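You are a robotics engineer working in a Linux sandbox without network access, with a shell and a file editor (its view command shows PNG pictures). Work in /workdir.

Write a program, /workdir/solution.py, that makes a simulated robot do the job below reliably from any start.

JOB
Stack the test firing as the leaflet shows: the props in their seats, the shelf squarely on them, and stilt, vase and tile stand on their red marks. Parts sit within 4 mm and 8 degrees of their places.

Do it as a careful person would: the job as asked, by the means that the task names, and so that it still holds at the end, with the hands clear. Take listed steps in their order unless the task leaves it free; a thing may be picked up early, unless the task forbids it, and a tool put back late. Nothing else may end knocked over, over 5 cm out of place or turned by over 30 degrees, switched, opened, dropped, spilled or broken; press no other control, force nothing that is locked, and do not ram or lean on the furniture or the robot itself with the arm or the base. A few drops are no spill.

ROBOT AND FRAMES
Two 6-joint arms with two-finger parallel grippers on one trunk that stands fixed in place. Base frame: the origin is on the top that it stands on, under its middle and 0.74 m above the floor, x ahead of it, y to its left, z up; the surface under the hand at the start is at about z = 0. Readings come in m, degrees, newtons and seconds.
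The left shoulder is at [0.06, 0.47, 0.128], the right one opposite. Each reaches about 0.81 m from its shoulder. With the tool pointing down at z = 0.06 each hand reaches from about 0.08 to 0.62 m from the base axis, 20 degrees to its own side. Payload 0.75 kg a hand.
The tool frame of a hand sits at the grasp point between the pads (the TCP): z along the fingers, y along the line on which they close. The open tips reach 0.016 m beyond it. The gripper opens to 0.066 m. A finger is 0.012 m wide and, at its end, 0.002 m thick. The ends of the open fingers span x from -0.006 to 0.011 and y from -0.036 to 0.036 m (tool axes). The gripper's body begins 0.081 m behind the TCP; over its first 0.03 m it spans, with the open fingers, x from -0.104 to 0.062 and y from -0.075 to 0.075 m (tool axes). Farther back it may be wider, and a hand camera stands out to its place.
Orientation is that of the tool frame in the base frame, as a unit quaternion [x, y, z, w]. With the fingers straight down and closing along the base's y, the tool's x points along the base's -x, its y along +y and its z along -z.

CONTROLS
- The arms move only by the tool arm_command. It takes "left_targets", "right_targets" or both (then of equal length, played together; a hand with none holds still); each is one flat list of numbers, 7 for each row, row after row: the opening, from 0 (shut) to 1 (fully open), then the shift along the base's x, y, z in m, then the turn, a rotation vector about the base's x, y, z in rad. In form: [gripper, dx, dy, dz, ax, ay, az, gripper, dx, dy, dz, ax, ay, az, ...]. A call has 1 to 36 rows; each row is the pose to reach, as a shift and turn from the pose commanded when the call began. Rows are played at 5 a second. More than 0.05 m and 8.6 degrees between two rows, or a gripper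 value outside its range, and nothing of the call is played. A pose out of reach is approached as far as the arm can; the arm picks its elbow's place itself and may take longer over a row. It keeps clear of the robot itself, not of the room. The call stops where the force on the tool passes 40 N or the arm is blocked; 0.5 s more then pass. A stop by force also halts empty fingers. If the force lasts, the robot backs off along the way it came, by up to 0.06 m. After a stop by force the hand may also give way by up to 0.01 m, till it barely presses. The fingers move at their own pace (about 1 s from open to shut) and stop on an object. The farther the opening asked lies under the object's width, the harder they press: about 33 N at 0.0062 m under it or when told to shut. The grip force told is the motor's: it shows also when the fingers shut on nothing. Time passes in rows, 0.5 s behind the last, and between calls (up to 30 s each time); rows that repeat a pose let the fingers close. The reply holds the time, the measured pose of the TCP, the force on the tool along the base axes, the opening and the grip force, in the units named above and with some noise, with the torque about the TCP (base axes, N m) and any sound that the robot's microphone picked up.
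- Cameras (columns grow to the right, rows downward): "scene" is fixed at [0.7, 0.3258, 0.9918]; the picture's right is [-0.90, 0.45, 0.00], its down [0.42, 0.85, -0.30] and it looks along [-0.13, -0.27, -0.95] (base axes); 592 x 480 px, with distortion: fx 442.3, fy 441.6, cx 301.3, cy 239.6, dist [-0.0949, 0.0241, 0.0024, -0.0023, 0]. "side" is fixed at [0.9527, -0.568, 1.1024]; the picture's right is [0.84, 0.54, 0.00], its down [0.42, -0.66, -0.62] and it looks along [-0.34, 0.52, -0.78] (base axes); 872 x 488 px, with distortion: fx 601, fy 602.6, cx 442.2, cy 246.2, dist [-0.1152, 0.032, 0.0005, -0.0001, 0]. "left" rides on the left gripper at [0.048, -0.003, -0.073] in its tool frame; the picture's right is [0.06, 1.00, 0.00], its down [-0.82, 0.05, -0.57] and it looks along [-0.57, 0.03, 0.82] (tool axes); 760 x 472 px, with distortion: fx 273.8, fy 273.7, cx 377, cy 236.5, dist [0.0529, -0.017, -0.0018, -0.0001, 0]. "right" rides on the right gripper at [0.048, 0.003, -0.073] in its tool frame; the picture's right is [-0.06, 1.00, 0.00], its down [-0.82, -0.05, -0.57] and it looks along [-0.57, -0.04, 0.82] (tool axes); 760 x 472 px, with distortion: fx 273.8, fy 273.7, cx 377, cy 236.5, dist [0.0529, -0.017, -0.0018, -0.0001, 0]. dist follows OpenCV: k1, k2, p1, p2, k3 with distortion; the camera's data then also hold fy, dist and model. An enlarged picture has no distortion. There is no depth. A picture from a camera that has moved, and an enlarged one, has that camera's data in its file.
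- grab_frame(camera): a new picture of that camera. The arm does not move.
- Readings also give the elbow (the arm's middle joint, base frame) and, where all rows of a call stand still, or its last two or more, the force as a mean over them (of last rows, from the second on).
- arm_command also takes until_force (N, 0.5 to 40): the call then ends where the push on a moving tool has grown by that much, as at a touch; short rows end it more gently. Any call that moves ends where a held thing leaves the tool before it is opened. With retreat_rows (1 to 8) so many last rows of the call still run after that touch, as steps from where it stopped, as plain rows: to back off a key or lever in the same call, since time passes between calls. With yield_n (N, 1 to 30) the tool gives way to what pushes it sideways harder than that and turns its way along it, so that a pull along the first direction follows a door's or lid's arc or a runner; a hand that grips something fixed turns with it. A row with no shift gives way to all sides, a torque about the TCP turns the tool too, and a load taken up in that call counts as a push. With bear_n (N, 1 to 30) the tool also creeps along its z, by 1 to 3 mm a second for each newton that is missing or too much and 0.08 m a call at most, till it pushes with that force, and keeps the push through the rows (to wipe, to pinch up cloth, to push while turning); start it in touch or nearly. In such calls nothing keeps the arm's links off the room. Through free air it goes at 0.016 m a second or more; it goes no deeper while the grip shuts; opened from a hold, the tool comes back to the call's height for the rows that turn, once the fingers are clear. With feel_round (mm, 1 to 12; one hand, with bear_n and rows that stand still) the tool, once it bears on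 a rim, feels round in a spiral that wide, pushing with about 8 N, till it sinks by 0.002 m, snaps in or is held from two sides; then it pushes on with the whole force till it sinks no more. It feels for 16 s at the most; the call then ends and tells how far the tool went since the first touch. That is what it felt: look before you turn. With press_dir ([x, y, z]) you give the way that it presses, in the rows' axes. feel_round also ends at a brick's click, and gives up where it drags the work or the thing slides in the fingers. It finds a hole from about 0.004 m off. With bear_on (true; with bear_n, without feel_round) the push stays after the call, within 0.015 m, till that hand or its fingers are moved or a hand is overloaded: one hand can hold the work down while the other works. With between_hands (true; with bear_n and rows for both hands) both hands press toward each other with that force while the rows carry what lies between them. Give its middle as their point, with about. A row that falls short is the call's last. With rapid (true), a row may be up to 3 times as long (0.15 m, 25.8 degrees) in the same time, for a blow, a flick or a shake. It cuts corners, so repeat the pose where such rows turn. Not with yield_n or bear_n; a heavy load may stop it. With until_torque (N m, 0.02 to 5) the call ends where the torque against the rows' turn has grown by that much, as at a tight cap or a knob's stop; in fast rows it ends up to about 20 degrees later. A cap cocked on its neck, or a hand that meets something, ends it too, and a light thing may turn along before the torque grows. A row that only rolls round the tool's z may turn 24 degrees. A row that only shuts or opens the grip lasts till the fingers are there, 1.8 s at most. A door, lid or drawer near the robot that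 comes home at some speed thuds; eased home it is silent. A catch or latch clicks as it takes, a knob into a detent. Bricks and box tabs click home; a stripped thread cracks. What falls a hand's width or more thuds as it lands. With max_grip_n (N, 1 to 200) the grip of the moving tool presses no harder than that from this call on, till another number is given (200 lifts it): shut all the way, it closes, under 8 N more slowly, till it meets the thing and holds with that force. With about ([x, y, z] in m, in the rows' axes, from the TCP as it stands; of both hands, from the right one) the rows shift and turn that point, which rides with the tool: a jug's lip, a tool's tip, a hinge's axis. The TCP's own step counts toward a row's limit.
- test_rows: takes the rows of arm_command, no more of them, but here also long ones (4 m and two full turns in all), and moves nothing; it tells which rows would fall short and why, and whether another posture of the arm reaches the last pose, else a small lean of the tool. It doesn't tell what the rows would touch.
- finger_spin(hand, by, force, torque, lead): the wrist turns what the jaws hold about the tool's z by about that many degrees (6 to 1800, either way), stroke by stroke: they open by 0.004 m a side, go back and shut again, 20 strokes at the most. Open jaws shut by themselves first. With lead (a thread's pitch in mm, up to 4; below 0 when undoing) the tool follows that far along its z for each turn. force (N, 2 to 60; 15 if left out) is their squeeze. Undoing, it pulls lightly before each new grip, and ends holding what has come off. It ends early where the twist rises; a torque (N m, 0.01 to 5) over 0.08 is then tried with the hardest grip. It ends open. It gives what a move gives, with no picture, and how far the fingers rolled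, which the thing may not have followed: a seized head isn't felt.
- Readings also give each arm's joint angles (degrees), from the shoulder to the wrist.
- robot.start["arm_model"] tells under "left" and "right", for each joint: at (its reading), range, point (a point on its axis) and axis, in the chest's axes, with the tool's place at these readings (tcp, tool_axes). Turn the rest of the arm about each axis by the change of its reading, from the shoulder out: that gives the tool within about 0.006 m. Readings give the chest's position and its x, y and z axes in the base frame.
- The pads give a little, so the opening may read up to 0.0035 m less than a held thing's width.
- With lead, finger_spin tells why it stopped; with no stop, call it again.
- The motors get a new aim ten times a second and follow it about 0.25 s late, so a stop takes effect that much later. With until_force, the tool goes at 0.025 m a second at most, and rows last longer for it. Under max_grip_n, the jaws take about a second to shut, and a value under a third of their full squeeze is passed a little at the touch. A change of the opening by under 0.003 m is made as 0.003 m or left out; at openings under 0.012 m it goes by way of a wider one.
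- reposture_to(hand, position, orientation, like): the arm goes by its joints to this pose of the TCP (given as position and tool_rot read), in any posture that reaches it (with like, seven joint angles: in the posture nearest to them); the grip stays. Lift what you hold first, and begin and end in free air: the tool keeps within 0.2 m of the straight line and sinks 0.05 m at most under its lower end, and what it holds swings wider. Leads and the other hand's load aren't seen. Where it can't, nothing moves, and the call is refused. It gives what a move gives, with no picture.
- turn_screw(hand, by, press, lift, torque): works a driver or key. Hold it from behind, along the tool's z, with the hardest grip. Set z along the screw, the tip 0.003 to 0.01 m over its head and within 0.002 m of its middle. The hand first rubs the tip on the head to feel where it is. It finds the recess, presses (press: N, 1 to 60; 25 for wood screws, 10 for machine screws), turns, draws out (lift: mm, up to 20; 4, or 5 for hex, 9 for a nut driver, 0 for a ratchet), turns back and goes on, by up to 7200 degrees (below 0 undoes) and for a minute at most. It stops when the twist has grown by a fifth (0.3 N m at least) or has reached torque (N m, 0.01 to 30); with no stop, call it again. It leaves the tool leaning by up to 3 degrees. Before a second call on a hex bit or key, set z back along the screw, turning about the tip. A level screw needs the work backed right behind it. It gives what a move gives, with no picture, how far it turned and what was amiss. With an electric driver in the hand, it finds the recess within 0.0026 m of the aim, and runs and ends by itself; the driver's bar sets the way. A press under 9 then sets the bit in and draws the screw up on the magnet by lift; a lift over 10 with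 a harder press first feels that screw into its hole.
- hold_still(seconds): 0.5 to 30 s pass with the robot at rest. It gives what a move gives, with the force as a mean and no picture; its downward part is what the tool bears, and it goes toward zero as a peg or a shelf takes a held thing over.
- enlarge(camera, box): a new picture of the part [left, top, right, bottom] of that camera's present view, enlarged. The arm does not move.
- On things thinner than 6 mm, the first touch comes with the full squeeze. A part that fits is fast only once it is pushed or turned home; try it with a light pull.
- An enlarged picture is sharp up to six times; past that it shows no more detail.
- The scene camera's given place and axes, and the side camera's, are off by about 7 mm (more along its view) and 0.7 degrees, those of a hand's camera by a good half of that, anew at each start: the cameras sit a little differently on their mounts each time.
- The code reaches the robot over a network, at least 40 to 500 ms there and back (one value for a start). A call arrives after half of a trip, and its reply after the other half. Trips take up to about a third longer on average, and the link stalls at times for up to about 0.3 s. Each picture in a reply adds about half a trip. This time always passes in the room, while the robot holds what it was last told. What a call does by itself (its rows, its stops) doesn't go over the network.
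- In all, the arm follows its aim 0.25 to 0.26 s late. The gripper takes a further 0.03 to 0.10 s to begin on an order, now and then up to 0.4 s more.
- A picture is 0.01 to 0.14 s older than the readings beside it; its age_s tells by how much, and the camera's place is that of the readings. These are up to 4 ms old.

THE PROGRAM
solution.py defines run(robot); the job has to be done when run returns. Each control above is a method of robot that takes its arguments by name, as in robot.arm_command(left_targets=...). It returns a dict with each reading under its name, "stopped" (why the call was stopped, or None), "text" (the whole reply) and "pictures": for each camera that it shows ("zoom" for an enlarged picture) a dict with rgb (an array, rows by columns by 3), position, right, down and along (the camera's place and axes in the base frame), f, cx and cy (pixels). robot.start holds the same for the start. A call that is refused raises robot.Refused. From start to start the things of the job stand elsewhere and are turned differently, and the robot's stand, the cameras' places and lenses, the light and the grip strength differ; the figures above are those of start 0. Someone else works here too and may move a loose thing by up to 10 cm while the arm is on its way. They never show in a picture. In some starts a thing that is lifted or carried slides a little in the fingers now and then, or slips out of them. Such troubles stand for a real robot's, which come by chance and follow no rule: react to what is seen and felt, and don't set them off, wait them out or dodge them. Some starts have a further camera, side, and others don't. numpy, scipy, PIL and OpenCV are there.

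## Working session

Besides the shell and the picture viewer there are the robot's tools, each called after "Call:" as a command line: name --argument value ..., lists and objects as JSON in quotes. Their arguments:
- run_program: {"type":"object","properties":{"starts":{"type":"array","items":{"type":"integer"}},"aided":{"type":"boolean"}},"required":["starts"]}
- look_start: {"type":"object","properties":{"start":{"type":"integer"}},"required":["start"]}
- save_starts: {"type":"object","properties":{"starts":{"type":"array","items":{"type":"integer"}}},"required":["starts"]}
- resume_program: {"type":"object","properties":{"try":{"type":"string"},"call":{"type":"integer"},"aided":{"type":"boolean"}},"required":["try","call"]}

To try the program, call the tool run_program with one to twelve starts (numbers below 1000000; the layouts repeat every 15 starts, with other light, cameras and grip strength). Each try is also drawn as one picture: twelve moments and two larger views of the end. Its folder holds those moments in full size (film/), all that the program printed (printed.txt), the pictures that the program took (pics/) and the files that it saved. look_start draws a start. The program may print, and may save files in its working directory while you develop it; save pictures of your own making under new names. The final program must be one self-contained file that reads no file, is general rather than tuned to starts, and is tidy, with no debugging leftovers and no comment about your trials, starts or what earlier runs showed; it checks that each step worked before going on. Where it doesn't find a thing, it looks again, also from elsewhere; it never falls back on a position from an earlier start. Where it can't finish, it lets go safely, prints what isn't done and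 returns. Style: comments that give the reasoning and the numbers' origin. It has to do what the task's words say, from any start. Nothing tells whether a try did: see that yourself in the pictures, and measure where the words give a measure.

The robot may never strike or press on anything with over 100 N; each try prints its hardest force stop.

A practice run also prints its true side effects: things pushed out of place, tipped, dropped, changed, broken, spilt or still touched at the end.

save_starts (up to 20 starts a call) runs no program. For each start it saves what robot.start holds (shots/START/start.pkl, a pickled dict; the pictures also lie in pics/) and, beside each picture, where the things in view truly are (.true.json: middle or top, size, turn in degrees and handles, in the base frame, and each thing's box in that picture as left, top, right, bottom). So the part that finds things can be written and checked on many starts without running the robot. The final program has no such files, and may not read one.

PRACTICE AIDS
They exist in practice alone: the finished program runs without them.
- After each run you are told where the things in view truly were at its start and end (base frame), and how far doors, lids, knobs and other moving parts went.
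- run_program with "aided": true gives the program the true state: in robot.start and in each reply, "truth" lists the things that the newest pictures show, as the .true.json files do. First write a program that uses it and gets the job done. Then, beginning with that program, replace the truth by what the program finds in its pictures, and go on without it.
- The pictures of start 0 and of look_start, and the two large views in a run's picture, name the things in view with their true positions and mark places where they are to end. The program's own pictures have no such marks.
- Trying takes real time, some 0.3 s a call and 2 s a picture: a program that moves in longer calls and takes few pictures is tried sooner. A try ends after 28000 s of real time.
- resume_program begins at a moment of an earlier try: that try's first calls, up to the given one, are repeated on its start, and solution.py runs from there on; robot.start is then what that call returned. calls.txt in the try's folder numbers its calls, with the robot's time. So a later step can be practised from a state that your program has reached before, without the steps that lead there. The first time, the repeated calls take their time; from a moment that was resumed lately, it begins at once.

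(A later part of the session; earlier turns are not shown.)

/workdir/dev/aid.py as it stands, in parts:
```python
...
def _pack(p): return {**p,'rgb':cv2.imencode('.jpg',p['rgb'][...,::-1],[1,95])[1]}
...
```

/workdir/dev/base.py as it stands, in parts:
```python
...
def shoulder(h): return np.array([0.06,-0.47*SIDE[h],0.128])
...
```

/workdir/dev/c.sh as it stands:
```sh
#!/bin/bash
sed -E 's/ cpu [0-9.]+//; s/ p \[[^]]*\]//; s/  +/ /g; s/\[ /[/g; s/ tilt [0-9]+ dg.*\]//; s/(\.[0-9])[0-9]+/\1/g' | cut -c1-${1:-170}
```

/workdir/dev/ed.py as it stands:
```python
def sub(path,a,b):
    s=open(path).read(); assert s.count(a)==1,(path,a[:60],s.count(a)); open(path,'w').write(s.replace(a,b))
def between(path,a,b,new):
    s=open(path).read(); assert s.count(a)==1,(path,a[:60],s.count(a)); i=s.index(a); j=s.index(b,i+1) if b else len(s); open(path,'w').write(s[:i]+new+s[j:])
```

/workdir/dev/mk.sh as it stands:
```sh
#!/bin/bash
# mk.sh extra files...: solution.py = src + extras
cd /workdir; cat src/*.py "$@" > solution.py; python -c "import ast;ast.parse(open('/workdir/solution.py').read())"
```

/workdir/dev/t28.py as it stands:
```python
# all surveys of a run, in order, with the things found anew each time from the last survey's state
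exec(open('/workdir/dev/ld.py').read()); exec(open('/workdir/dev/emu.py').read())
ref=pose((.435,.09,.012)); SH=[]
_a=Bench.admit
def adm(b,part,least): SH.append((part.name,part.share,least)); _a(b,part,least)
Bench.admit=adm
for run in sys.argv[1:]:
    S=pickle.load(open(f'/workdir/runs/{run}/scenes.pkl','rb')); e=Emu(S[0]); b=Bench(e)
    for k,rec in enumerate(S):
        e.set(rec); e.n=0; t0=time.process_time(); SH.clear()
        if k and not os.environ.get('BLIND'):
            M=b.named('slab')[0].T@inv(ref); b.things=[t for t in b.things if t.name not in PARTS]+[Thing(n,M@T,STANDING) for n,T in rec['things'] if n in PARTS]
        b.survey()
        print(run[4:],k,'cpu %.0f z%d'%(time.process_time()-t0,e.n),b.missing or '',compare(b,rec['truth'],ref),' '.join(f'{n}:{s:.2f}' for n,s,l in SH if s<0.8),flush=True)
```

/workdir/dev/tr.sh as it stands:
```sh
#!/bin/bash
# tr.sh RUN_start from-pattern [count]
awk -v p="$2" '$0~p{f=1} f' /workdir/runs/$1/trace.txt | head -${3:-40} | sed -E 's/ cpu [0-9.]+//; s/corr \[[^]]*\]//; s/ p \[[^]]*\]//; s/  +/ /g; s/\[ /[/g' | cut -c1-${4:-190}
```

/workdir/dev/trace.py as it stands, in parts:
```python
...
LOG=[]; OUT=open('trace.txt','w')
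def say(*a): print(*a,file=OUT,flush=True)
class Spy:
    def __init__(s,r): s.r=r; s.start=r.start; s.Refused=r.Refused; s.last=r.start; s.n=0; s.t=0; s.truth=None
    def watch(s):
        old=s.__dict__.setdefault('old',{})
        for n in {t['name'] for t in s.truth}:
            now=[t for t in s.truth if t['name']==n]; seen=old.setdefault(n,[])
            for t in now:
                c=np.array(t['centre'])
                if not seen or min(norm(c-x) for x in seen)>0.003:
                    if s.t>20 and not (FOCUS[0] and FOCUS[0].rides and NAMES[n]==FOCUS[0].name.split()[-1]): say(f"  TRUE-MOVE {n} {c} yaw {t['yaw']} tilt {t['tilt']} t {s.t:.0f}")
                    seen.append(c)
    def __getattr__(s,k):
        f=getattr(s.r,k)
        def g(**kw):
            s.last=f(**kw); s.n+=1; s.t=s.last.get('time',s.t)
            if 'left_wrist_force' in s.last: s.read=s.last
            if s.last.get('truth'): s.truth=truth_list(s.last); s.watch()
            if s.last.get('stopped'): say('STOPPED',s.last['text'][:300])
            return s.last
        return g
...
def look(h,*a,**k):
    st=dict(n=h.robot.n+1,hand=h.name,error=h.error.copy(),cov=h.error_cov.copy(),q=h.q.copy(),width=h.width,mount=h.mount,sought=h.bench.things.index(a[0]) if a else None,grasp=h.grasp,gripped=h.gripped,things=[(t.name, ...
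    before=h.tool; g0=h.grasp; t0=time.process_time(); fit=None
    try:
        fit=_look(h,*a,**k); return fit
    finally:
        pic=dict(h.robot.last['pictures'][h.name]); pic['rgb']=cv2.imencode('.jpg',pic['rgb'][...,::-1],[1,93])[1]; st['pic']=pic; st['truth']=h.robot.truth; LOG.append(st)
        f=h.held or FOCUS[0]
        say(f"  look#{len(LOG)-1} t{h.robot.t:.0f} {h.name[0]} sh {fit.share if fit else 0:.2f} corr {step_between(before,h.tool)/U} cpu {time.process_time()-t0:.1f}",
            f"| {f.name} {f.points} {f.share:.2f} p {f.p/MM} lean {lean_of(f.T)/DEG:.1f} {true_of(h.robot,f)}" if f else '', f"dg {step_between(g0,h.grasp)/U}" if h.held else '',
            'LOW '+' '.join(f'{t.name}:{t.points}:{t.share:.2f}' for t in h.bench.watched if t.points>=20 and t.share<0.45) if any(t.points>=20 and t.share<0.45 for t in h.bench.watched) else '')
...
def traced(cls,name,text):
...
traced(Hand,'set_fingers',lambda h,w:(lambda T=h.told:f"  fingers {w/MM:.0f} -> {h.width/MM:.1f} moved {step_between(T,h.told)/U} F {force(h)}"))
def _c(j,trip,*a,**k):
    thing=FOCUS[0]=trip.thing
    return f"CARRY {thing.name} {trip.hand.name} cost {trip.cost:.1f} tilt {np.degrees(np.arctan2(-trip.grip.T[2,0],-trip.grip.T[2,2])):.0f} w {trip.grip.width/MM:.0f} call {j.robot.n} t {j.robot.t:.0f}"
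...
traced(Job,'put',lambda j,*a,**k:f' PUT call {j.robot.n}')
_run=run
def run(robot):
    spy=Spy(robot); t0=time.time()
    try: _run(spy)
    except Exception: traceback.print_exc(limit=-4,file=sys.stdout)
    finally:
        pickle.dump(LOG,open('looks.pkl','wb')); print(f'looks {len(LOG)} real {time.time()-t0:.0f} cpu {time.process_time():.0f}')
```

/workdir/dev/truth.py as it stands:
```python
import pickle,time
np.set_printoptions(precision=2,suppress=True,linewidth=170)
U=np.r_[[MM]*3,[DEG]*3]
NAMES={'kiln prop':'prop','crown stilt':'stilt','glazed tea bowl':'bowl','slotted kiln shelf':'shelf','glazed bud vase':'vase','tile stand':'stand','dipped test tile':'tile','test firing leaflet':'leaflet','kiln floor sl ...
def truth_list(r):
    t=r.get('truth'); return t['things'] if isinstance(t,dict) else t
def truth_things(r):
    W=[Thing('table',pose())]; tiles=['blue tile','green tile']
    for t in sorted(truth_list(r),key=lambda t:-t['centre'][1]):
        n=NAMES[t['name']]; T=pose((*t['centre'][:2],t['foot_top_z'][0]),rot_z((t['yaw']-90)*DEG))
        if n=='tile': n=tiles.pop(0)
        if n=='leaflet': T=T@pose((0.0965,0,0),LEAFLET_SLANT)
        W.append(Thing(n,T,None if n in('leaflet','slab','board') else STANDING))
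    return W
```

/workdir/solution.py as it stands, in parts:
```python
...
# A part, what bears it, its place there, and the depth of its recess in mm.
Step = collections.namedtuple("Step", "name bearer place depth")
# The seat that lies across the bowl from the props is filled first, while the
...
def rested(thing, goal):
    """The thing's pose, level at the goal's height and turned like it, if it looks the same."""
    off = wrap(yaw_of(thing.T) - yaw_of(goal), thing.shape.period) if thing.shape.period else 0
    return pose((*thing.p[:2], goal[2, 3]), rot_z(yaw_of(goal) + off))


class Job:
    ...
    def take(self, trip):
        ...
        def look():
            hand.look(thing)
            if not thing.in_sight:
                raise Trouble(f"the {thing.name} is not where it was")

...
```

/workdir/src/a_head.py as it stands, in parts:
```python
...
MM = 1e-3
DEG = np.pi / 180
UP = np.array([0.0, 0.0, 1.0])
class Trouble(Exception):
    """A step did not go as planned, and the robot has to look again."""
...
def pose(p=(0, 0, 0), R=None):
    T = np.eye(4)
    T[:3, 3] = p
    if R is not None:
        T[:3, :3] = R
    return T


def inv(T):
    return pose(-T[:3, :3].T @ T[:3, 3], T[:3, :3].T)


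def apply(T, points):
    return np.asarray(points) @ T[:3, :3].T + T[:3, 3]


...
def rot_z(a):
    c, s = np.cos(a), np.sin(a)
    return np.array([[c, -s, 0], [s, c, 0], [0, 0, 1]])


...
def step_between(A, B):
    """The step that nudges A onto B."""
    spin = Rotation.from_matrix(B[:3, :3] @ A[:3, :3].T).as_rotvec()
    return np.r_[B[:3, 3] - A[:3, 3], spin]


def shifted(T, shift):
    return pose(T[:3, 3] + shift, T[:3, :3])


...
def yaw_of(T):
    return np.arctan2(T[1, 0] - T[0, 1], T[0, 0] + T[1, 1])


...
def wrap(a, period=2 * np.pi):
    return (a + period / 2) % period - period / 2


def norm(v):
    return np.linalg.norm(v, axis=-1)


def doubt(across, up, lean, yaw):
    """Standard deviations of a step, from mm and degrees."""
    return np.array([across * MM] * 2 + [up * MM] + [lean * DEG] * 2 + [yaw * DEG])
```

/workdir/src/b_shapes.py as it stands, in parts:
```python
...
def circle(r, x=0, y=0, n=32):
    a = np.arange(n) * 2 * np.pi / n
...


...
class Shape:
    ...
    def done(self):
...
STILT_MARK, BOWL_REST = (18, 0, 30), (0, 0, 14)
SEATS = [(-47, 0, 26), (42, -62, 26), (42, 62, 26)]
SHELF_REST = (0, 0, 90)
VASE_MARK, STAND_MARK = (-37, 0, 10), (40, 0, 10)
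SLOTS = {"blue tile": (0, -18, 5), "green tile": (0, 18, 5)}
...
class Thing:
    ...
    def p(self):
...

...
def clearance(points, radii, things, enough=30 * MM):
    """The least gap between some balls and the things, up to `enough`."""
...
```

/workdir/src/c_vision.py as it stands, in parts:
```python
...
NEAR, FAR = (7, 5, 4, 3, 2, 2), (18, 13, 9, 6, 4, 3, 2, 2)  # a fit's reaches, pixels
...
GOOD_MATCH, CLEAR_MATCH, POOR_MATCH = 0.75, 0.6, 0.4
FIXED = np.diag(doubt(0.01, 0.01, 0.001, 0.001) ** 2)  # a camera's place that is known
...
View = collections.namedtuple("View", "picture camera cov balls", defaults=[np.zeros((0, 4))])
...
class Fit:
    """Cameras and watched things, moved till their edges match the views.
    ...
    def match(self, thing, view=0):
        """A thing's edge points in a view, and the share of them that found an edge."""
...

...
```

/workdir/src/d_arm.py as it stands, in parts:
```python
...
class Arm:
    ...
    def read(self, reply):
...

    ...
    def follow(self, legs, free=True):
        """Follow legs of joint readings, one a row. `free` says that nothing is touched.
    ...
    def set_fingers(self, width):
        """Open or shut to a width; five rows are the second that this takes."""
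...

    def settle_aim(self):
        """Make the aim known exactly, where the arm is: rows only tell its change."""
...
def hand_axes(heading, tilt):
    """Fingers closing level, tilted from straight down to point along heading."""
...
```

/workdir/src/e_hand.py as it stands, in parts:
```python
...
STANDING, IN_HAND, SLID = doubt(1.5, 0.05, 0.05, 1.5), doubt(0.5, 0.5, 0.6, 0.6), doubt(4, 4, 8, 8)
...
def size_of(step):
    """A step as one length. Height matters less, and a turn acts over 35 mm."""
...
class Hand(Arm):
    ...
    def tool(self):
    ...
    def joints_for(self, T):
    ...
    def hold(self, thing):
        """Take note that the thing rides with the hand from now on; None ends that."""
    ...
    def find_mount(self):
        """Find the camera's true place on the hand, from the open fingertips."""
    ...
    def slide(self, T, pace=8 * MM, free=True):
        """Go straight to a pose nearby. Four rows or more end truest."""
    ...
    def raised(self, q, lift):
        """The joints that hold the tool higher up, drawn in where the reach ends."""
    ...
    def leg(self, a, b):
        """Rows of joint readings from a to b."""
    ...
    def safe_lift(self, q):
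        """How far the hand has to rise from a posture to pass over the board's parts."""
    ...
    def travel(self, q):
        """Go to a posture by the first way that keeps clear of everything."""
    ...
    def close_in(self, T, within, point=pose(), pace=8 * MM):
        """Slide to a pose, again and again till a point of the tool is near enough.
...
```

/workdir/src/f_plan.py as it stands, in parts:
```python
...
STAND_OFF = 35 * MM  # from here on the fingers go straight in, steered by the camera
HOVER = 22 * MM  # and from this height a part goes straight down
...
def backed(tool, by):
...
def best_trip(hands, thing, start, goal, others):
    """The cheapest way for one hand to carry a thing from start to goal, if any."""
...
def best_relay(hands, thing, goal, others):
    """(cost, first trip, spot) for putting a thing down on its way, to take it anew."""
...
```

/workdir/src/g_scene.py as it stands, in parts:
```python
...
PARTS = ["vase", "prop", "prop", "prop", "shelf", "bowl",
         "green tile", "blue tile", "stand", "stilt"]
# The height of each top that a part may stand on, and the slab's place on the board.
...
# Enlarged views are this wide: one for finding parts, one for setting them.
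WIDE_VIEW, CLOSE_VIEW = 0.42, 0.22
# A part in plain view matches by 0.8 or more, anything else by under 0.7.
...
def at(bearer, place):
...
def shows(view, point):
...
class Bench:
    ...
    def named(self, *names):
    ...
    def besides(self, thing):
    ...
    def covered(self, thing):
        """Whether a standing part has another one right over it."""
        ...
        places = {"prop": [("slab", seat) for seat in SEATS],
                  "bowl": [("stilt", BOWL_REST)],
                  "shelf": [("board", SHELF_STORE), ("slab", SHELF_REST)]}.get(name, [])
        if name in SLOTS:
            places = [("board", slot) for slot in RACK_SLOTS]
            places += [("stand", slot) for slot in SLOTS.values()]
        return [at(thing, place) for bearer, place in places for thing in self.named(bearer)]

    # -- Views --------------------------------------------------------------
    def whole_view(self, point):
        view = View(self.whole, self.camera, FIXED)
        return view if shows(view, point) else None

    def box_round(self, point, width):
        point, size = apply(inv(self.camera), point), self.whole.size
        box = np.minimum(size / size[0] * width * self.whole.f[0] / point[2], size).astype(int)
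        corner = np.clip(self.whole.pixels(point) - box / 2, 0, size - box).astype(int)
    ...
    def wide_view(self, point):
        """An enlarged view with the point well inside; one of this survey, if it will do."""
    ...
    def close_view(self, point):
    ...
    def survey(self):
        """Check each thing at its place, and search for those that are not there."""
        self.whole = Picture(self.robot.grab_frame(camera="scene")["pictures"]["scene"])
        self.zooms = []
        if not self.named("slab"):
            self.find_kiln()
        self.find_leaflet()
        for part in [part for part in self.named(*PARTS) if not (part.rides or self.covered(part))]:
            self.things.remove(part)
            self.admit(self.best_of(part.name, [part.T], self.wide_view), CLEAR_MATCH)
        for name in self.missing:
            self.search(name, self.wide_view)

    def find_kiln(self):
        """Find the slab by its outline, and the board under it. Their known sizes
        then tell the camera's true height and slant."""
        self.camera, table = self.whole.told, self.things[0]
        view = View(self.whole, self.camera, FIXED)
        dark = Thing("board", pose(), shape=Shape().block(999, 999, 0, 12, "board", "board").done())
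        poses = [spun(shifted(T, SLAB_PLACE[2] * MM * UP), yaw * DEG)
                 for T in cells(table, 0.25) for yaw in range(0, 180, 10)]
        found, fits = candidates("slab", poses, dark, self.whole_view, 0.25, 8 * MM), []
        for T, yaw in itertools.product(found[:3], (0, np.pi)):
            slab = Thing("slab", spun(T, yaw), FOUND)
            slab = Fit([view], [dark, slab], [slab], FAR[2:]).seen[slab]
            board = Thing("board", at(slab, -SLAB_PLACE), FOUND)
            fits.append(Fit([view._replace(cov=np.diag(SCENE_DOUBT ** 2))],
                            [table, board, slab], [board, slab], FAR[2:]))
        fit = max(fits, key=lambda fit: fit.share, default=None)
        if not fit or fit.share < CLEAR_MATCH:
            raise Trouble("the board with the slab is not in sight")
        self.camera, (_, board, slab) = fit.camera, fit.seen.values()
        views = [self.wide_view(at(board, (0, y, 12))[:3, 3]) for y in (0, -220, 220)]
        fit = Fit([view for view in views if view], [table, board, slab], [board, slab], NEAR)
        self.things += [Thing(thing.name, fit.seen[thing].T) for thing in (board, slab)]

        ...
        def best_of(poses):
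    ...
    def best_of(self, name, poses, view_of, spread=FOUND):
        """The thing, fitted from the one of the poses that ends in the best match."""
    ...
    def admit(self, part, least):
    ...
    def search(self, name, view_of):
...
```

View /workdir/v/a.png

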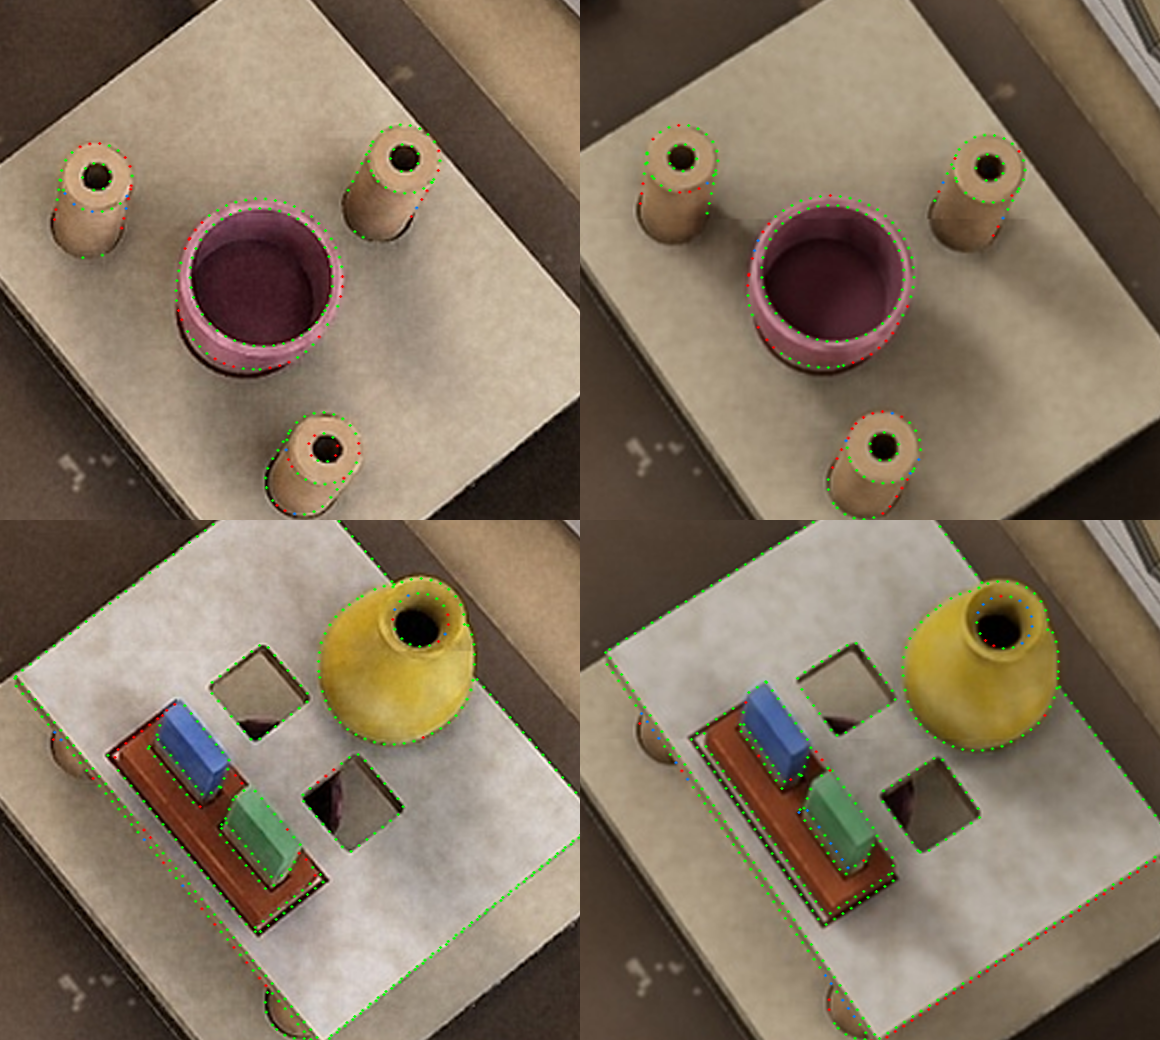

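```bash
cd /workdir; cat > /tmp/e.py <<'E'
exec(open('/workdir/dev/ed.py').read())
G='/workdir/src/g_scene.py'
between(G,"        for part in [part for part in self.named(*PARTS) if not (part.rides","        for name in self.missing:",'''        for part in self.confirm():
            self.admit(self.best_of(part.name, [part.T], self.wide_view), CLEAR_MATCH)
''')
sub(G,"    def find_kiln(self):",'''    def confirm(self):
        """Fit the parts that show at their places; take the others off the list."""
        parts = [part for part in self.named(*PARTS) if not (part.rides or self.covered(part))]
        stack = at(self.named("slab")[0], (0, 0, 70))[:3, 3]
        stacked = [part for part in parts if norm(part.p - stack) < 0.1]
        close = stacked and self.close_view(stack)
        views = {part: close if part in stacked else self.wide_view(part.middle) for part in parts}
        fits = {id(view): Fit([view], self.things, self.things[1:3] + parts, NEAR)
                for view in {id(view): view for view in views.values() if view}.values()}
        lost = []
        for part, view in views.items():
            twin = view and fits[id(view)].seen[part]
            if twin and twin.in_sight:
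                part.T = twin.T
            elif not twin or twin.points >= 20:
                lost.append(part)
        self.things = [thing for thing in self.things if thing not in lost]
        return lost

    def find_kiln(self):''')
sub(G,"WIDE_VIEW, CLOSE_VIEW = 0.42, 0.22","WIDE_VIEW, CLOSE_VIEW = 0.42, 0.25")
E
python /tmp/e.py
cat > src/h_job.py <<'E'
# ---------------------------------------------------------------------------
# The job.
# ---------------------------------------------------------------------------
# A part, what bears it, its place there, and the depth of its recess in mm.
Step = collections.namedtuple("Step", "name bearer place depth")
# The seat that lies across the bowl from the props is filled first, while the
# other two still leave room for the hand; the same goes for the farther slot.
STEPS = [Step("stilt", "slab", STILT_MARK, 0),
         Step("bowl", "stilt", BOWL_REST, 0),
         *[Step("prop", "slab", SEATS[k], 4) for k in (2, 0, 1)],
         Step("shelf", "slab", SHELF_REST, 0),
         Step("vase", "shelf", VASE_MARK, 0),
         Step("stand", "shelf", STAND_MARK, 0),
         *[Step(name, "stand", SLOTS[name], 13) for name in ("green tile", "blue tile")]]
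# The task allows 4 mm and 8 degrees; the pictures may err by a quarter of that.
ALLOWED, AIMED_AT = (4 * MM, 8 * DEG), (2.8 * MM, 6 * DEG)
LET_GO = doubt(2, 1.5, 2.5, 2.5)
RELAY_COST = 1.0
MOST_TROUBLES = 12


def rested(thing, goal):
    """The thing's pose, level at the goal's height and turned like it, if it looks the same."""
    off = wrap(yaw_of(thing.T) - yaw_of(goal), thing.shape.period) if thing.shape.period else 0
    return pose((*thing.p[:2], goal[2, 3]), rot_z(yaw_of(goal) + off))


class Carry:
    """One part's trip in one hand."""

    def __init__(self, trip, wary):
        self.trip, self.wary = trip, wary
        self.hand, self.thing, self.grip = trip.hand, trip.thing, trip.grip
        self.bench = self.hand.bench

    def check_others(self):
        for other in self.bench.named(*PARTS):
            if self.wary and other.gone and not (other.rides or self.bench.covered(other)):
                raise Trouble(f"the {other.name} is not where it was")

    def check_grip(self):
        # The pads give, so a held thing reads up to 3.5 mm under its width.
        if not -5 * MM < self.hand.width - self.grip.width < 3 * MM:
            raise Trouble(f"the {self.thing.name} is not between the fingers")

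    def take(self):
        hand, thing, grip = self.hand, self.thing, self.grip

        def target(back):
            return backed(thing.T @ self.trip.take @ grip.T, back)

        def look():
            hand.look(thing)
            if not thing.in_sight:
                raise Trouble(f"the {thing.name} is not where it was")
            self.check_others()

        hand.set_fingers(grip.opening)
        near = hand.joints_for(target(STAND_OFF))
        if hand.safe_lift(near) > 15 * MM:
            hand.travel(hand.raised(near, hand.safe_lift(near)))
            hand.look()
            self.check_others()
        hand.travel(hand.joints_for(target(STAND_OFF)))
        look()
        hand.close_in(target(STAND_OFF), 3 * MM)
        way_back = hand.tool
        try:
            hand.close_in(target(12 * MM), 2 * MM)
            look()
            hand.close_in(target(0), 1.2 * MM)
            hand.set_fingers(0)
            self.check_grip()
            # The fingers have centred it. It still stands level, which fixes its pose best.
            across = hand.tool[:3, 1] * (1, 1, 0)
            thing.T = shifted(thing.T, across * (across @ (hand.tool - target(0))[:3, 3]))
            look()
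        except Trouble:
            hand.set_fingers(grip.opening)
            hand.slide(way_back)
            raise
        hand.hold(thing)
        hand.slide(shifted(hand.tool, HOVER * UP))
        self.check_grip()

    def put(self, goal, depth, proper=None):
        """Set the part at a goal, which may move with what is seen of its bearer.

        A bearer that gives way is led back till the goal is at its `proper` place.
        """
        hand, thing = self.hand, self.thing

        def target(height, place=goal):
            return shifted(place(), height * UP) @ inv(hand.grasp)

        def look(from_above=False):
            self.check_grip()
            hand.look(from_above=from_above)
            self.check_others()

        def sink(aim, enough, place=goal, aside=(0, 0)):
            """Go down toward a height; tell whether the part got low enough."""
            for more in (0, 1.5 * MM):
                hand.slide(shifted(target(aim - more, place), (*aside, 0)), 4 * MM, free=False)
                if thing.p[2] - goal()[2, 3] < enough:
                    return True
            return False

        from_above = thing.name in SLOTS
        hand.travel(hand.joints_for(target(HOVER)))
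        look()
        # After three misses, the aim itself may be a little off.
        asides = itertools.chain([(0, 0)] * 3, itertools.cycle(circle(1.2 * MM, n=4)[[1, 3, 0, 2]]))
        for _ in range(20):
            hand.slide(target(depth + 7 * MM))
            look(from_above)
            if size_of(step_between(thing.T, goal()) * (1, 1, 0, 1, 1, 1)) < 1.5 * MM:
                if not depth:
                    sink(-2.5 * MM, 1 * MM)
                    break
                if sink(depth - 4 * MM, depth - 2 * MM, aside=next(asides)):
                    break
            hand.slide(target(depth + 15 * MM))
        else:
            raise Trouble(f"the {thing.name} does not go to its place")
        if thing.name in SLOTS:
            # It hangs just over the slot's floor, so that it cannot press the stand fast.
            for _ in range(4):
                sink(2 * MM, 4.5 * MM, proper or goal)
                look(from_above)
                if not proper or norm(step_between(goal(), proper())[:2]) < 1.4 * MM:
                    break
        else:
            if depth:
                sink(-1.5 * MM, 1.5 * MM)
            look()
        self.let_go(goal())

    def let_go(self, goal):
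        hand, thing = self.hand, self.thing
        hand.set_fingers(self.grip.opening)
        hand.hold(None)
        thing.T, thing.doubt = rested(thing, goal), LET_GO
        hand.slide(backed(hand.tool, STAND_OFF))
        hand.look(thing)
        thing.T, thing.doubt = rested(thing, goal), STANDING

    def run(self, goal, depth=0, proper=None):
        """Carry the part to its goal, or failing that, back to where it stood."""
        def held(place):
            return place and (lambda: place() @ self.trip.put @ inv(self.trip.take))

        start, sunk = self.thing.T, self.bench.depth_of(self.thing)
        try:
            self.take()
            start = pose((*start[:2, 3], start[2, 3]), start[:3, :3])
            self.put(held(goal), depth, held(proper))
        except Trouble:
            if self.hand.held and self.hand.width < self.grip.width - 5 * MM:
                self.hand.hold(None)
                self.bench.things.remove(self.thing)
            elif self.hand.held:
                self.wary = False
                self.hand.slide(shifted(self.hand.tool, HOVER * UP))
                self.put(lambda: start, sunk)
            raise


class Job:
    def __init__(self, robot):
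        self.robot, self.bench = robot, Bench(robot)
        self.hands = [Hand(robot, name, self.bench) for name in ("left", "right")]
        self.tries = collections.Counter()

    def goal(self, step):
        return at(self.bench.named(step.bearer)[0], step.place)

    def at_goal(self, step, tolerance):
        """The part that sits at a step's goal, if there is one."""
        for part in self.bench.named(step.name) if self.bench.named(step.bearer) else []:
            miss = step_between(rested(part, self.goal(step)), self.goal(step))
            if norm(part.p - self.goal(step)[:3, 3]) < tolerance[0] and abs(miss[5]) < tolerance[1]:
                return part
        return None

    def steps_left(self):
        """Steps not yet done. One that was tried twice passes if it is merely allowed."""
        return [step for step in STEPS
                if not self.at_goal(step, AIMED_AT if self.tries[step] < 3 else ALLOWED)]

    def begin(self):
        for hand in self.hands:
            hand.follow([hand.leg(hand.q, hand.home)])
            hand.settle_aim()
            hand.find_mount()
        self.bench.survey()
        for hand in self.hands:
            self.look_round(hand)

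    def look_round(self, hand):
        """From well above, a hand learns its errors and looks for missing parts."""
        x, y = self.bench.named("board")[0].p[0], hand.shoulder[1] / 2
        for place, tilt in (((x, y * 1.3, 0.21), -10), ((x + 0.04, y * 0.9, 0.17), 0)):
            hand.travel(hand.joints_for(pose(place, hand_axes(0, tilt * DEG))))
            fit = hand.look()
            view = View(fit.views[0].picture, fit.camera, FIXED)
            for name in self.bench.missing:
                self.bench.search(name, lambda point: view if shows(view, point) else None)
        hand.travel(hand.home)

    def park(self):
        for hand in self.hands:
            if norm(hand.q - hand.home) > 0.1:
                hand.travel(hand.home)

    def do(self, step, wary):
        placed = [self.at_goal(other, ALLOWED) for other in STEPS if other != step]
        if all(part in placed for part in self.bench.named(step.name)):
            for hand in self.hands:
                self.look_round(hand)
        parts = [part for part in self.bench.named(step.name) if part not in placed]
        if not parts:
            raise Trouble(f"the {step.name} is nowhere in sight")
        goal = functools.partial(self.goal, step)
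        trip = min((best_trip(self.hands, part, part.T, goal(), self.bench.besides(part))
                    for part in parts), key=lambda trip: trip.cost)
        if step.name == "prop" and trip.cost > RELAY_COST:
            part = min(parts, key=lambda part: norm(part.p - goal()[:3, 3]))
            cost, first, spot = best_relay(self.hands, part, goal(), self.bench.besides(part))
            if cost + RELAY_COST < trip.cost:
                return Carry(first, wary).run(lambda: spot)
        if not trip.hand:
            raise Trouble(f"neither hand can bring the {step.name} to its place")
        proper = None
        if step.bearer == "stand":
            def proper():
                slot = at(self.bench.named("shelf")[0], STAND_MARK) @ pose(np.array(step.place) * MM)
                return pose(slot[:3, 3], goal()[:3, :3])
        self.tries[step] += 1
        Carry(trip, wary).run(goal, step.depth * MM, proper)

    def run(self):
        troubles, wary = 0, True
        self.begin()
        while troubles < MOST_TROUBLES and self.steps_left():
            try:
                self.do(self.steps_left()[0], wary)
            except Trouble as trouble:
                print(trouble)
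                troubles += 1
            self.park()
            self.bench.survey()
        print("left:", [step.name for step in self.steps_left()])


def run(robot):
    Job(robot).run()
E
cat > /tmp/e.py <<'E'
exec(open('/workdir/dev/ed.py').read())
G='/workdir/src/g_scene.py'
sub(G,"    # -- Views ---",'''    def depth_of(self, part):
        """How deep a standing part is sunk into what bears it."""
        rim = apply(part.T, np.outer(np.arange(0.5, 20) * MM, UP))
        return MM * sum(clearance(point[None], 0, self.besides(part)) < 0 for point in rim)

    # -- Views ---''')
T='/workdir/dev/trace.py'
s=open(T).read()
s=s.replace("pic=dict(h.robot.last['pictures'][h.name]); pic['rgb']=cv2.imencode('.jpg',pic['rgb'][...,::-1],[1,93])[1]; st['pic']=pic;","st['pic']=_pack(h.robot.pics[h.name]); st['above']=_pack(h.robot.pics['zoom']) if k.get('from_above') else None; st['scam']=h.bench.camera;")
s=s.replace("            if 'left_wrist_force' in s.last","            s.pics.update(s.last.get('pictures') or {})\n            if 'left_wrist_force' in s.last").replace("s.truth=None\n","s.truth=None; s.pics={}\n")
s=s.replace("class Spy:","def _pack(p): return {**p,'rgb':cv2.imencode('.jpg',p['rgb'][...,::-1],[1,93])[1]}\nclass Spy:")
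s=s.replace("sh {fit.share if fit else 0:.2f}","sh {fit.share if fit else 0:.2f}{' 2V %d %.2f'%fit.match(h.held,1) if fit and len(fit.views)>1 else ' 1V' if k.get('from_above') else ''}")
i=s.index("def _c(j,trip"); j=s.index("_run=run")
s=s[:i]+'''def _c(c,*a,**k):
    trip=c.trip; thing=FOCUS[0]=trip.thing; r=c.hand.robot
    return f"CARRY {thing.name} {trip.hand.name} cost {trip.cost:.1f} tilt {np.degrees(np.arctan2(-trip.grip.T[2,0],-trip.grip.T[2,2])):.0f} w {trip.grip.width/MM:.0f} call {r.n} t {r.t:.0f}"
traced(Carry,'run',_c)
traced(Carry,'put',lambda c,*a,**k:f' PUT call {c.hand.robot.n}')
SC=[]
def _s(b):
    rec=dict(things=[(t.name,t.T.copy()) for t in b.things],camera=b.camera); t0=time.process_time()
    def after():
        rec.update(pic=_pack(b.robot.pics['scene']),zooms=[_pack(dict(rgb=v.picture.rgb,f=v.picture.f[0],cx=v.picture.centre[0],cy=v.picture.centre[1])) for _,v in b.zooms[:8]],truth=b.robot.truth,after=[(t.name,t.T.copy()) for t in b.things]); SC.append(rec)
        S=inv(b.named('slab')[0].T); old=rec['things']
        ch=[t for t in b.watched if not any(n==t.name and norm(T[:3,3]-t.p)<0.003 for n,T in old)]
        near=[t for t in b.named(*PARTS) if norm(apply(S,t.p)[:2])<0.1]
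        return f"SURVEY#{len(SC)-1} cpu {time.process_time()-t0:.0f} z{len(b.zooms)} missing {b.missing} new {[t.name for t in ch] if len(old)>1 else ''} "+' '.join(f"{t.name[:5]}{(apply(S,t.p)[:2]/MM).round(1)}" for t in near)
    return after
traced(Bench,'survey',_s)
_T=Trouble.__init__
def _t(s,*a): _T(s,*a); say('TROUBLE',*a)
Trouble.__init__=_t
'''+s[j:].replace("pickle.dump(LOG,open('looks.pkl','wb'));","pickle.dump(LOG,open('looks.pkl','wb')); pickle.dump(SC,open('scenes.pkl','wb'));")
open(T,'w').write(s)
E
python /tmp/e.py; python dev/t28.py 030_start2 > /tmp/o1 & python dev/t28.py 029_start14 > /tmp/o2; wait; cat /tmp/o1 /tmp/o2 | sed 's/leaf \[[^]]*\]//'; dev/mk.sh dev/truth.py dev/trace.py
```

```text
start2 0 cpu 11 z9   
start2 1 cpu 3 z5   
start2 2 cpu 3 z4   
start2 3 cpu 3 z4  stilt 4.4mm 0deg 
start2 4 cpu 3 z5  prop 1.6mm -0deg prop:0.69
start2 5 cpu 9 z30  prop 38.8mm 0deg prop:0.55
start2 6 cpu 2 z4   prop:0.78
start2 7 cpu 1 z2   
start2 8 cpu 1 z2   
start2 9 cpu 1 z2   
start2 10 cpu 1 z2  green tile 1.6mm 0deg 
start2 11 cpu 1 z1   
start14 0 cpu 12 z9   | vase 1.7mm -0deg 
start14 1 cpu 4 z9  vase 1.6mm 0deg |  bowl:0.00
start14 2 cpu 2 z4  vase 1.6mm -0deg |  
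start14 3 cpu 3 z4  vase 1.6mm -0deg |  
start14 4 cpu 3 z4  vase 1.6mm 0deg |  
start14 5 cpu 2 z4  stilt 4.1mm -0deg | vase 1.6mm -0deg |  
start14 6 cpu 2 z3  vase 1.6mm 0deg |  
start14 7 cpu 2 z2  vase 1.6mm 0deg |  
start14 8 cpu 1 z2   
start14 9 cpu 1 z2  stand 1.6mm 0deg |  
start14 10 cpu 2 z2   
start14 11 cpu 1 z1  stand 1.9mm 0deg |  
```

Call:
run_program --starts '[2,7]' --aided true

```text
start 2: the program ran to its end; ended at 733 s after 337 calls; force stops 0; side effects: none; picture: runs/031_start2/film.png
truly, at the start (base frame, m): kiln prop middle [0.54, -0.205, 0.044], turned 90.0 degrees; kiln prop middle [0.528, -0.143, 0.044], turned 90.0 degrees; kiln prop middle [0.54, -0.081, 0.044], turned 90.0 degrees; crown stilt middle [0.54, 0.25, 0.019], turned 90.0 degrees; glazed tea bowl middle [0.54, 0.345, 0.03], turned 90.0 degrees; slotted kiln shelf middle [0.4, 0.325, 0.047], turned 90.0 degrees; glazed bud vase middle [0.385, -0.2, 0.047], turned 90.0 degrees; tile stand middle [0.457, -0.11, 0.021], turned 90.0 degrees; dipped test tile middle [0.37, -0.06, 0.042], turned 90.0 degrees; dipped test tile middle [0.37, -0.12, 0.042], turned 90.0 degrees; test firing leaflet middle [0.167, 0.078, 0.133], turned 93.0 degrees; kiln floor slab middle [0.435, 0.09, 0.027], turned 90.0 degrees; kiln ware board middle [0.455, 0.09, 0.021], turned 90.0 degrees
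truly, at the end (base frame, m): kiln prop middle [0.477, 0.028, 0.07], turned 170.0 degrees; kiln prop middle [0.388, 0.089, 0.07], turned 170.0 degrees; kiln prop middle [0.478, 0.152, 0.07], turned 10.0 degrees; crown stilt middle [0.454, 0.09, 0.049], turned -150.0 degrees; glazed tea bowl middle [0.454, 0.09, 0.074], turned -111.0 degrees; slotted kiln shelf middle [0.434, 0.09, 0.107], turned 90.0 degrees; glazed bud vase middle [0.398, 0.092, 0.147], turned 120.0 degrees; tile stand middle [0.474, 0.091, 0.121], turned 90.0 degrees; dipped test tile middle [0.474, 0.073, 0.142], turned 90.0 degrees; dipped test tile middle [0.474, 0.109, 0.142], turned 89.0 degrees
left: []
looks 89 real 383 cpu 73

start 7: the program ran to its end; ended at 802 s after 424 calls; force stops 0; side effects: none; picture: runs/031_start7/film.png
truly, at the start (base frame, m): kiln prop middle [0.54, -0.205, 0.044], turned 90.0 degrees; kiln prop middle [0.528, -0.143, 0.044], turned 90.0 degrees; kiln prop middle [0.54, -0.081, 0.044], turned 90.0 degrees; crown stilt middle [0.54, 0.25, 0.019], turned 90.0 degrees; glazed tea bowl middle [0.54, 0.345, 0.03], turned 90.0 degrees; slotted kiln shelf middle [0.4, 0.325, 0.047], turned 90.0 degrees; glazed bud vase middle [0.385, -0.2, 0.047], turned 90.0 degrees; tile stand middle [0.457, -0.11, 0.021], turned 90.0 degrees; dipped test tile middle [0.37, -0.06, 0.042], turned 90.0 degrees; dipped test tile middle [0.37, -0.12, 0.042], turned 90.0 degrees; test firing leaflet middle [0.188, 0.105, 0.133], turned 90.0 degrees; kiln floor slab middle [0.435, 0.09, 0.027], turned 90.0 degrees; kiln ware board middle [0.455, 0.09, 0.021], turned 90.0 degrees
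truly, at the end (base frame, m): kiln prop middle [0.388, 0.089, 0.07], turned 150.0 degrees; kiln prop middle [0.477, 0.028, 0.07], turned 140.0 degrees; kiln prop middle [0.478, 0.152, 0.07], turned 11.0 degrees; crown stilt middle [0.454, 0.089, 0.049], turned 91.0 degrees; glazed tea bowl middle [0.454, 0.089, 0.074], turned 150.0 degrees; slotted kiln shelf middle [0.436, 0.09, 0.107], turned 91.0 degrees; glazed bud vase middle [0.4, 0.091, 0.147], turned 60.0 degrees; tile stand middle [0.476, 0.091, 0.121], turned 90.0 degrees; dipped test tile middle [0.476, 0.073, 0.142], turned 89.0 degrees; dipped test tile middle [0.476, 0.109, 0.142], turned 88.0 degrees
the vase is not where it was
left: []
looks 111 real 471 cpu 83
```

```bash
cd /workdir; cp -r src bak/src_0150; grep -E 'SURVEY|CARRY|TROUBLE' runs/031_start7/trace.txt | dev/c.sh 200; grep -B3 TROUBLE runs/031_start7/trace.txt | dev/c.sh 220; dev/tr.sh 031_start7 "CARRY green" 70 | grep -v -E 'fingers|travel' | dev/c.sh 150
```

```text
SURVEY#0 z7 missing [] new 
CARRY stilt left cost 2.3 tilt 0 w 42 call 24 t 58
SURVEY#1 z5 missing [] new [] stilt[18.9 -0.5]
CARRY bowl left cost 0.0 tilt -10 w 57 call 59 t 116
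SURVEY#2 z4 missing [] new [] bowl[19.2 -1.2] stilt[18.9 -0.5]
CARRY prop right cost 0.2 tilt -20 w 25 call 88 t 167
SURVEY#3 z4 missing [] new [] prop[-58.1 -77.1] bowl[19.2 -1.1] stilt[18.9 -0.5]
CARRY prop left cost 0.0 tilt -10 w 25 call 117 t 236
SURVEY#4 z4 missing [] new [] prop[42.5 61.6] bowl[19.2 -1.1] stilt[18.9 -0.5]
CARRY prop right cost 0.4 tilt 30 w 25 call 147 t 292
SURVEY#5 z4 missing [] new [] prop[-46.9 -0.7] prop[42.5 61.6] bowl[19.2 -1.1] stilt[18.9 -0.5]
CARRY prop right cost 0.5 tilt 30 w 25 call 183 t 362
SURVEY#6 z3 missing [] new [] prop[-46.9 -0.7] prop[42.1 -61.8] prop[42.5 61.6] bowl[19.3 -1.2] stilt[18.9 -0.5]
CARRY shelf left cost 0.0 tilt 10 w 24 call 215 t 425
SURVEY#7 z2 missing [] new [] prop[-46.9 -0.7] prop[42.1 -61.8] prop[42.5 61.6] shelf[0.9 -0. ] bowl[19.3 -1.2] stilt[18.9 -0.5]
CARRY vase right cost 0.8 tilt 40 w 53 call 241 t 471
TROUBLE the vase is not where it was
SURVEY#8 z8 missing [] new ['vase'] prop[-46.9 -0.7] prop[42.1 -61.8] prop[42.5 61.6] shelf[0.9 -0. ] bowl[19.3 -1.2] stilt[18.9 -0.5]
CARRY vase right cost 0.8 tilt 40 w 53 call 257 t 493
SURVEY#9 z1 missing [] new [] prop[-46.9 -0.7] prop[42.1 -61.8] prop[42.5 61.6] shelf[0.9 -0. ] bowl[19.3 -1.2] stilt[18.9 -0.5] vase[-35. 0.1]
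CARRY stand right cost 4.0 tilt 50 w 26 call 289 t 560
SURVEY#10 z1 missing [] new [] prop[-46.9 -0.7] prop[42.1 -61.8] prop[42.5 61.6] shelf[0.9 -0. ] bowl[19.3 -1.2] stand[44. 2.1] stilt[18.9 -0.5] vase[-35. 0.]
CARRY stand left cost 1.1 tilt -10 w 26 call 315 t 615
SURVEY#11 z1 missing [] new [] prop[-46.9 -0.7] prop[42.1 -61.8] prop[42.5 61.6] shelf[0.9 0. ] bowl[19.3 -1.2] stand[43.4 0. ] stilt[18.9 -0.5] vase[-35.1 0.1]
CARRY green tile right cost 4.5 tilt 70 w 7 call 339 t 659
SURVEY#12 z1 missing [] new [] prop[-46.9 -0.7] prop[42.1 -61.8] prop[42.5 61.6] shelf[0.9 -0. ] bowl[19.3 -1.2] green[41.2 17.7] stand[41.3 0.2] stilt[18.9 -0.5] vase[-35.1 0.1]
CARRY blue tile right cost 1.8 tilt 60 w 7 call 382 t 732
SURVEY#13 z0 missing [] new [] prop[-46.9 -0.7] prop[42.1 -61.8] prop[42.5 61.6] shelf[0.9 -0. ] bowl[19.3 -1.2] green[41.3 18.6] blue [41.1 -17.1] stand[41.3 1.2] stilt[18.9 -0.5] vase[-35.1 0.1]
 TRUE-MOVE glazed bud vase [0.4 -0.1 0.0] yaw 89.0 tilt 0 t 482
 travel right [59.2 2.6 120.7 -53.3 45.6 92.1] miss [1.0 -2.1 -2.3 -0.6 0.2 -0.2] w 65.9 F [0.5 0.8 2.8]
 look#61 t483 r sh 0.7 corr [0.5 0.4 -0.6 -0.1 -0.1 0.0] | vase 110 0.1 lean 0.0 est-true [-59.6 -18.2 -0.1] yaw -0.0 tilt 0 LOW vase:110:0.1
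TROUBLE the vase is not where it was
CARRY green tile right cost 4.5 tilt 70 w 7 call 339 t 659
 look#87 t672 r sh 0.7 | green tile 55 0.9 lean 0.0 est-true [6.2 -0.5 -0.0] yaw 1.0 tilt 0 LOW leaflet:140:0.3
 look#88 t675 r sh 0.8 | green tile 45 0.9 lean 0.0 est-true [5.6 -0.9 -0.0] yaw 1.5 tilt 0 LOW leaflet:81:0.3
 slide [-0.4 21.4 -6.5] miss [-0.2 -0.9 -2. 0.3 0.1 -0.3] Fz 2.6
 look#89 t678 r sh 0.7 | green tile 51 0.8 lean 0.0 est-true [5.3 -1.3 -0.0] yaw 1.6 tilt 0 LOW leaflet:91:0.3
 slide [-0. 11.9 -2.2] miss [-1.1 -0.8 -0.4 0.2 0.1 -0.1] Fz 1.5
 slide [1.1 0.8 0.4] miss [-0.6 -0.4 0. 0.2 -0. -0.2] Fz -0.7
 look#90 t684 r sh 0.7 | green tile 33 0.8 lean 0.0 est-true [6.1 -1.9 -0.0] yaw 1.0 tilt 0 LOW leaflet:138:0.4
 slide [0. 0. 22.] miss [1.9 0.9 2.3 0.1 -0.6 -0.1] Fz -5.7
 PUT call 352
 look#91 t693 r sh 0.8 | green tile 51 0.8 lean 0.2 est-true [3.6 -0.4 -0.0] yaw 0.6 
 slide [-1.3 1.2 2.1] miss [-1.4 1.3 -2.3 -0.2 0.1 0.1] Fz -1.7
 look#92 t696 r sh 0.7 2V 40 0.9 | green tile 52 0.8 lean 0.5 est-true [4.4 0. 0.4] yaw 0.4 
 slide [1.2 -2.2 9.5] miss [2.2 -0.1 0.3 0.1 -0. 0.1] Fz -3.4
 slide [-2.2 0.1 -8.3] miss [0.6 0.9 5.2 0.6 -0.2 -0. ] Fz -0.1
 look#93 t700 r sh 0.8 2V 41 0.9 | green tile 52 0.9 lean 0.8 est-true [4.0 -0.4 0.1 ] yaw 0.4 
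 slide [-0.4 0.4 -15.8] miss [-0.2 -1.1 -2.7 -0.2 0.1 -0.1] Fz -0.5
 slide [-3. -0.7 -4.3] miss [1.3 0.2 0.8 0.2 0.1 -0.1] Fz -1.4
 look#94 t706 r sh 0.8 2V 25 1.0 | green tile 32 0.9 lean 0.3 est-true [3.4 0.3 -0.0] yaw 0.4 
 slide [-1.1 -0.2 0.2] miss [1.5 -0.7 -0.7 0.2 -0.1 -0.3] Fz -1.3
 look#95 t709 r sh 0.8 2V 25 1.0 | green tile 32 0.9 lean 0.2 est-true [3.8 0.3 -0.5] yaw 0.6 
 slide [-1.3 0.9 0.7] miss [1.3 -0.4 0.4 0.3 -0.2 -0.2] Fz -1.7
 look#96 t712 r sh 0.8 2V 26 0.9 | green tile 32 0.8 lean 0.3 est-true [3.9 0.7 -0.5] yaw 0.6 
 slide [-1.4 0.5 -0.2] miss [0.6 -0.8 -0.7 0. -0.1 0. ] Fz -2.3
 look#97 t715 r sh 0.8 2V 25 1.0 | green tile 32 0.7 lean 0.1 est-true [3.9 0.4 -0.3] yaw 0.6 
 slide [-0.8 -32.9 11.9] miss [0.1 0.1 0.9 -0. -0.1 -0.1] Fz -0.9
 look#98 t721 r sh 0.8 | green tile 42 0.9 lean 0.7 est-true [4.1 -0.5 0.2] yaw 1.7 tilt 0 
SURVEY#12 z1 missing [] new [] prop[-46.9 -0.7] prop[42.1 -61.8] prop[42.5 61.6] shelf[0.9 -0. ] bowl[19.3 -1.2] green[41.2 17.7] stand[41.3 0.2] stil
CARRY blue tile right cost 1.8 tilt 60 w 7 call 382 t 732
 look#99 t744 r sh 0.8 | blue tile 50 0.9 lean 0.0 est-true [5.3 -0.8 -0.0] yaw 1.4 tilt 0 LOW leaflet:51:0.3
 look#100 t747 r sh 0.8 | blue tile 46 0.9 lean 0.0 est-true [5.5 -1.0 -0.0] yaw 1.4 tilt 0 LOW leaflet:67:0.2
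 slide [-0.4 19.9 -12.8] miss [0.2 -0. -2.7 -0.5 0.2 0.1] Fz 1.9
 look#101 t749 r sh 0.8 | blue tile 54 0.9 lean 0.0 est-true [5.5 -1.5 -0.0] yaw 1.5 tilt 0 LOW leaflet:55:0.2
 slide [-0.6 9.7 -3.5] miss [0.1 0.2 -0.8 -0.3 -0.1 0.2] Fz 2.1
 look#102 t754 r sh 0.8 | blue tile 38 0.8 lean 0.0 est-true [5.1 -1.4 -0.0] yaw 1.7 tilt 1 
 slide [0. 0. 22.] miss [1.1 0.4 1.6 0.1 -0.2 -0.3] Fz -3.8
 PUT call 394
 look#103 t762 r sh 0.9 | blue tile 54 0.9 lean 0.3 est-true [3.8 0.0 -0.0] yaw 0.7 
 slide [-1.3 1.3 -2.8] miss [1.1 0.6 -2.5 -0. 0.1 -0.1] Fz -1.7
 look#104 t764 r sh 0.9 2V 34 0.9 | blue tile 50 0.9 lean 0.5 est-true [4.3 0.4 -0.2] yaw 1.2 
 slide [-1.3 -1.6 10.3] miss [-0. 2. -2.1 -0.1 0.5 0. ] Fz 0.6
 slide [-0.4 -2.1 -5.9] miss [0.4 2.4 3.7 0.1 -0. 0.2] Fz 1.1
 look#105 t769 r sh 0.9 2V 35 0.9 | blue tile 52 0.9 lean 0.3 est-true [3.8 0.2 -0.4] yaw 0.6 
 slide [-0.7 -2.2 4.6] miss [0.5 1.3 -2.1 0. 0. 0.3] Fz -1.8
 slide [-0.5 -1.3 -5.9] miss [1.2 0.3 1.3 0.1 -0.2 -0.1] Fz -0.3
 look#106 t774 r sh 0.9 2V 35 0.9 | blue tile 51 0.9 lean 0.2 est-true [4.0 0.3 -0.6] yaw 1.1 
 slide [-0.8 -0.4 -12.2] miss [0.2 1.3 0.7 0.1 0.1 0.1] Fz 0.4
 slide [-0.2 -1. -7.6] miss [-0.2 1.1 2.4 0.3 -0.1 0.1] Fz 1.2
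 look#107 t779 r sh 0.9 2V 21 1.0 | blue tile 36 0.9 lean 0.3 est-true [4.2 -0.1 -0.5] yaw 1.3 
 slide [0.1 -0.6 -2.3] miss [0.1 1. 2.2 0.3 -0.2 0.1] Fz 0.1
 look#108 t782 r sh 0.9 2V 20 1.0 | blue tile 36 0.9 lean 0.4 est-true [4.4 -0.0 0.3] yaw 1.3 
 slide [-0.1 -0.7 -2.2] miss [0.3 -0.2 -0.9 0.1 0. -0.1] Fz 0.0
 look#109 t785 r sh 0.9 2V 21 1.0 | blue tile 32 0.9 lean 0.1 est-true [4.3 0.0 0.1] yaw 0.9 
 slide [-0.2 -30.5 17.2] miss [-0. 0.8 1.1 0.4 -0. 0.2] Fz 0.0
 look#110 t791 r sh 0.9 | blue tile 44 0.9 lean 1.0 est-true [4.1 -0.3 0.4 ] yaw 1.2 tilt 0 
SURVEY#13 z0 missing [] new [] prop[-46.9 -0.7] prop[42.1 -61.8] prop[42.5 61.6] shelf[0.9 -0. ] bowl[19.3 -1.2] green[41.3 18.6] blue [41.1 -17.1] st
```

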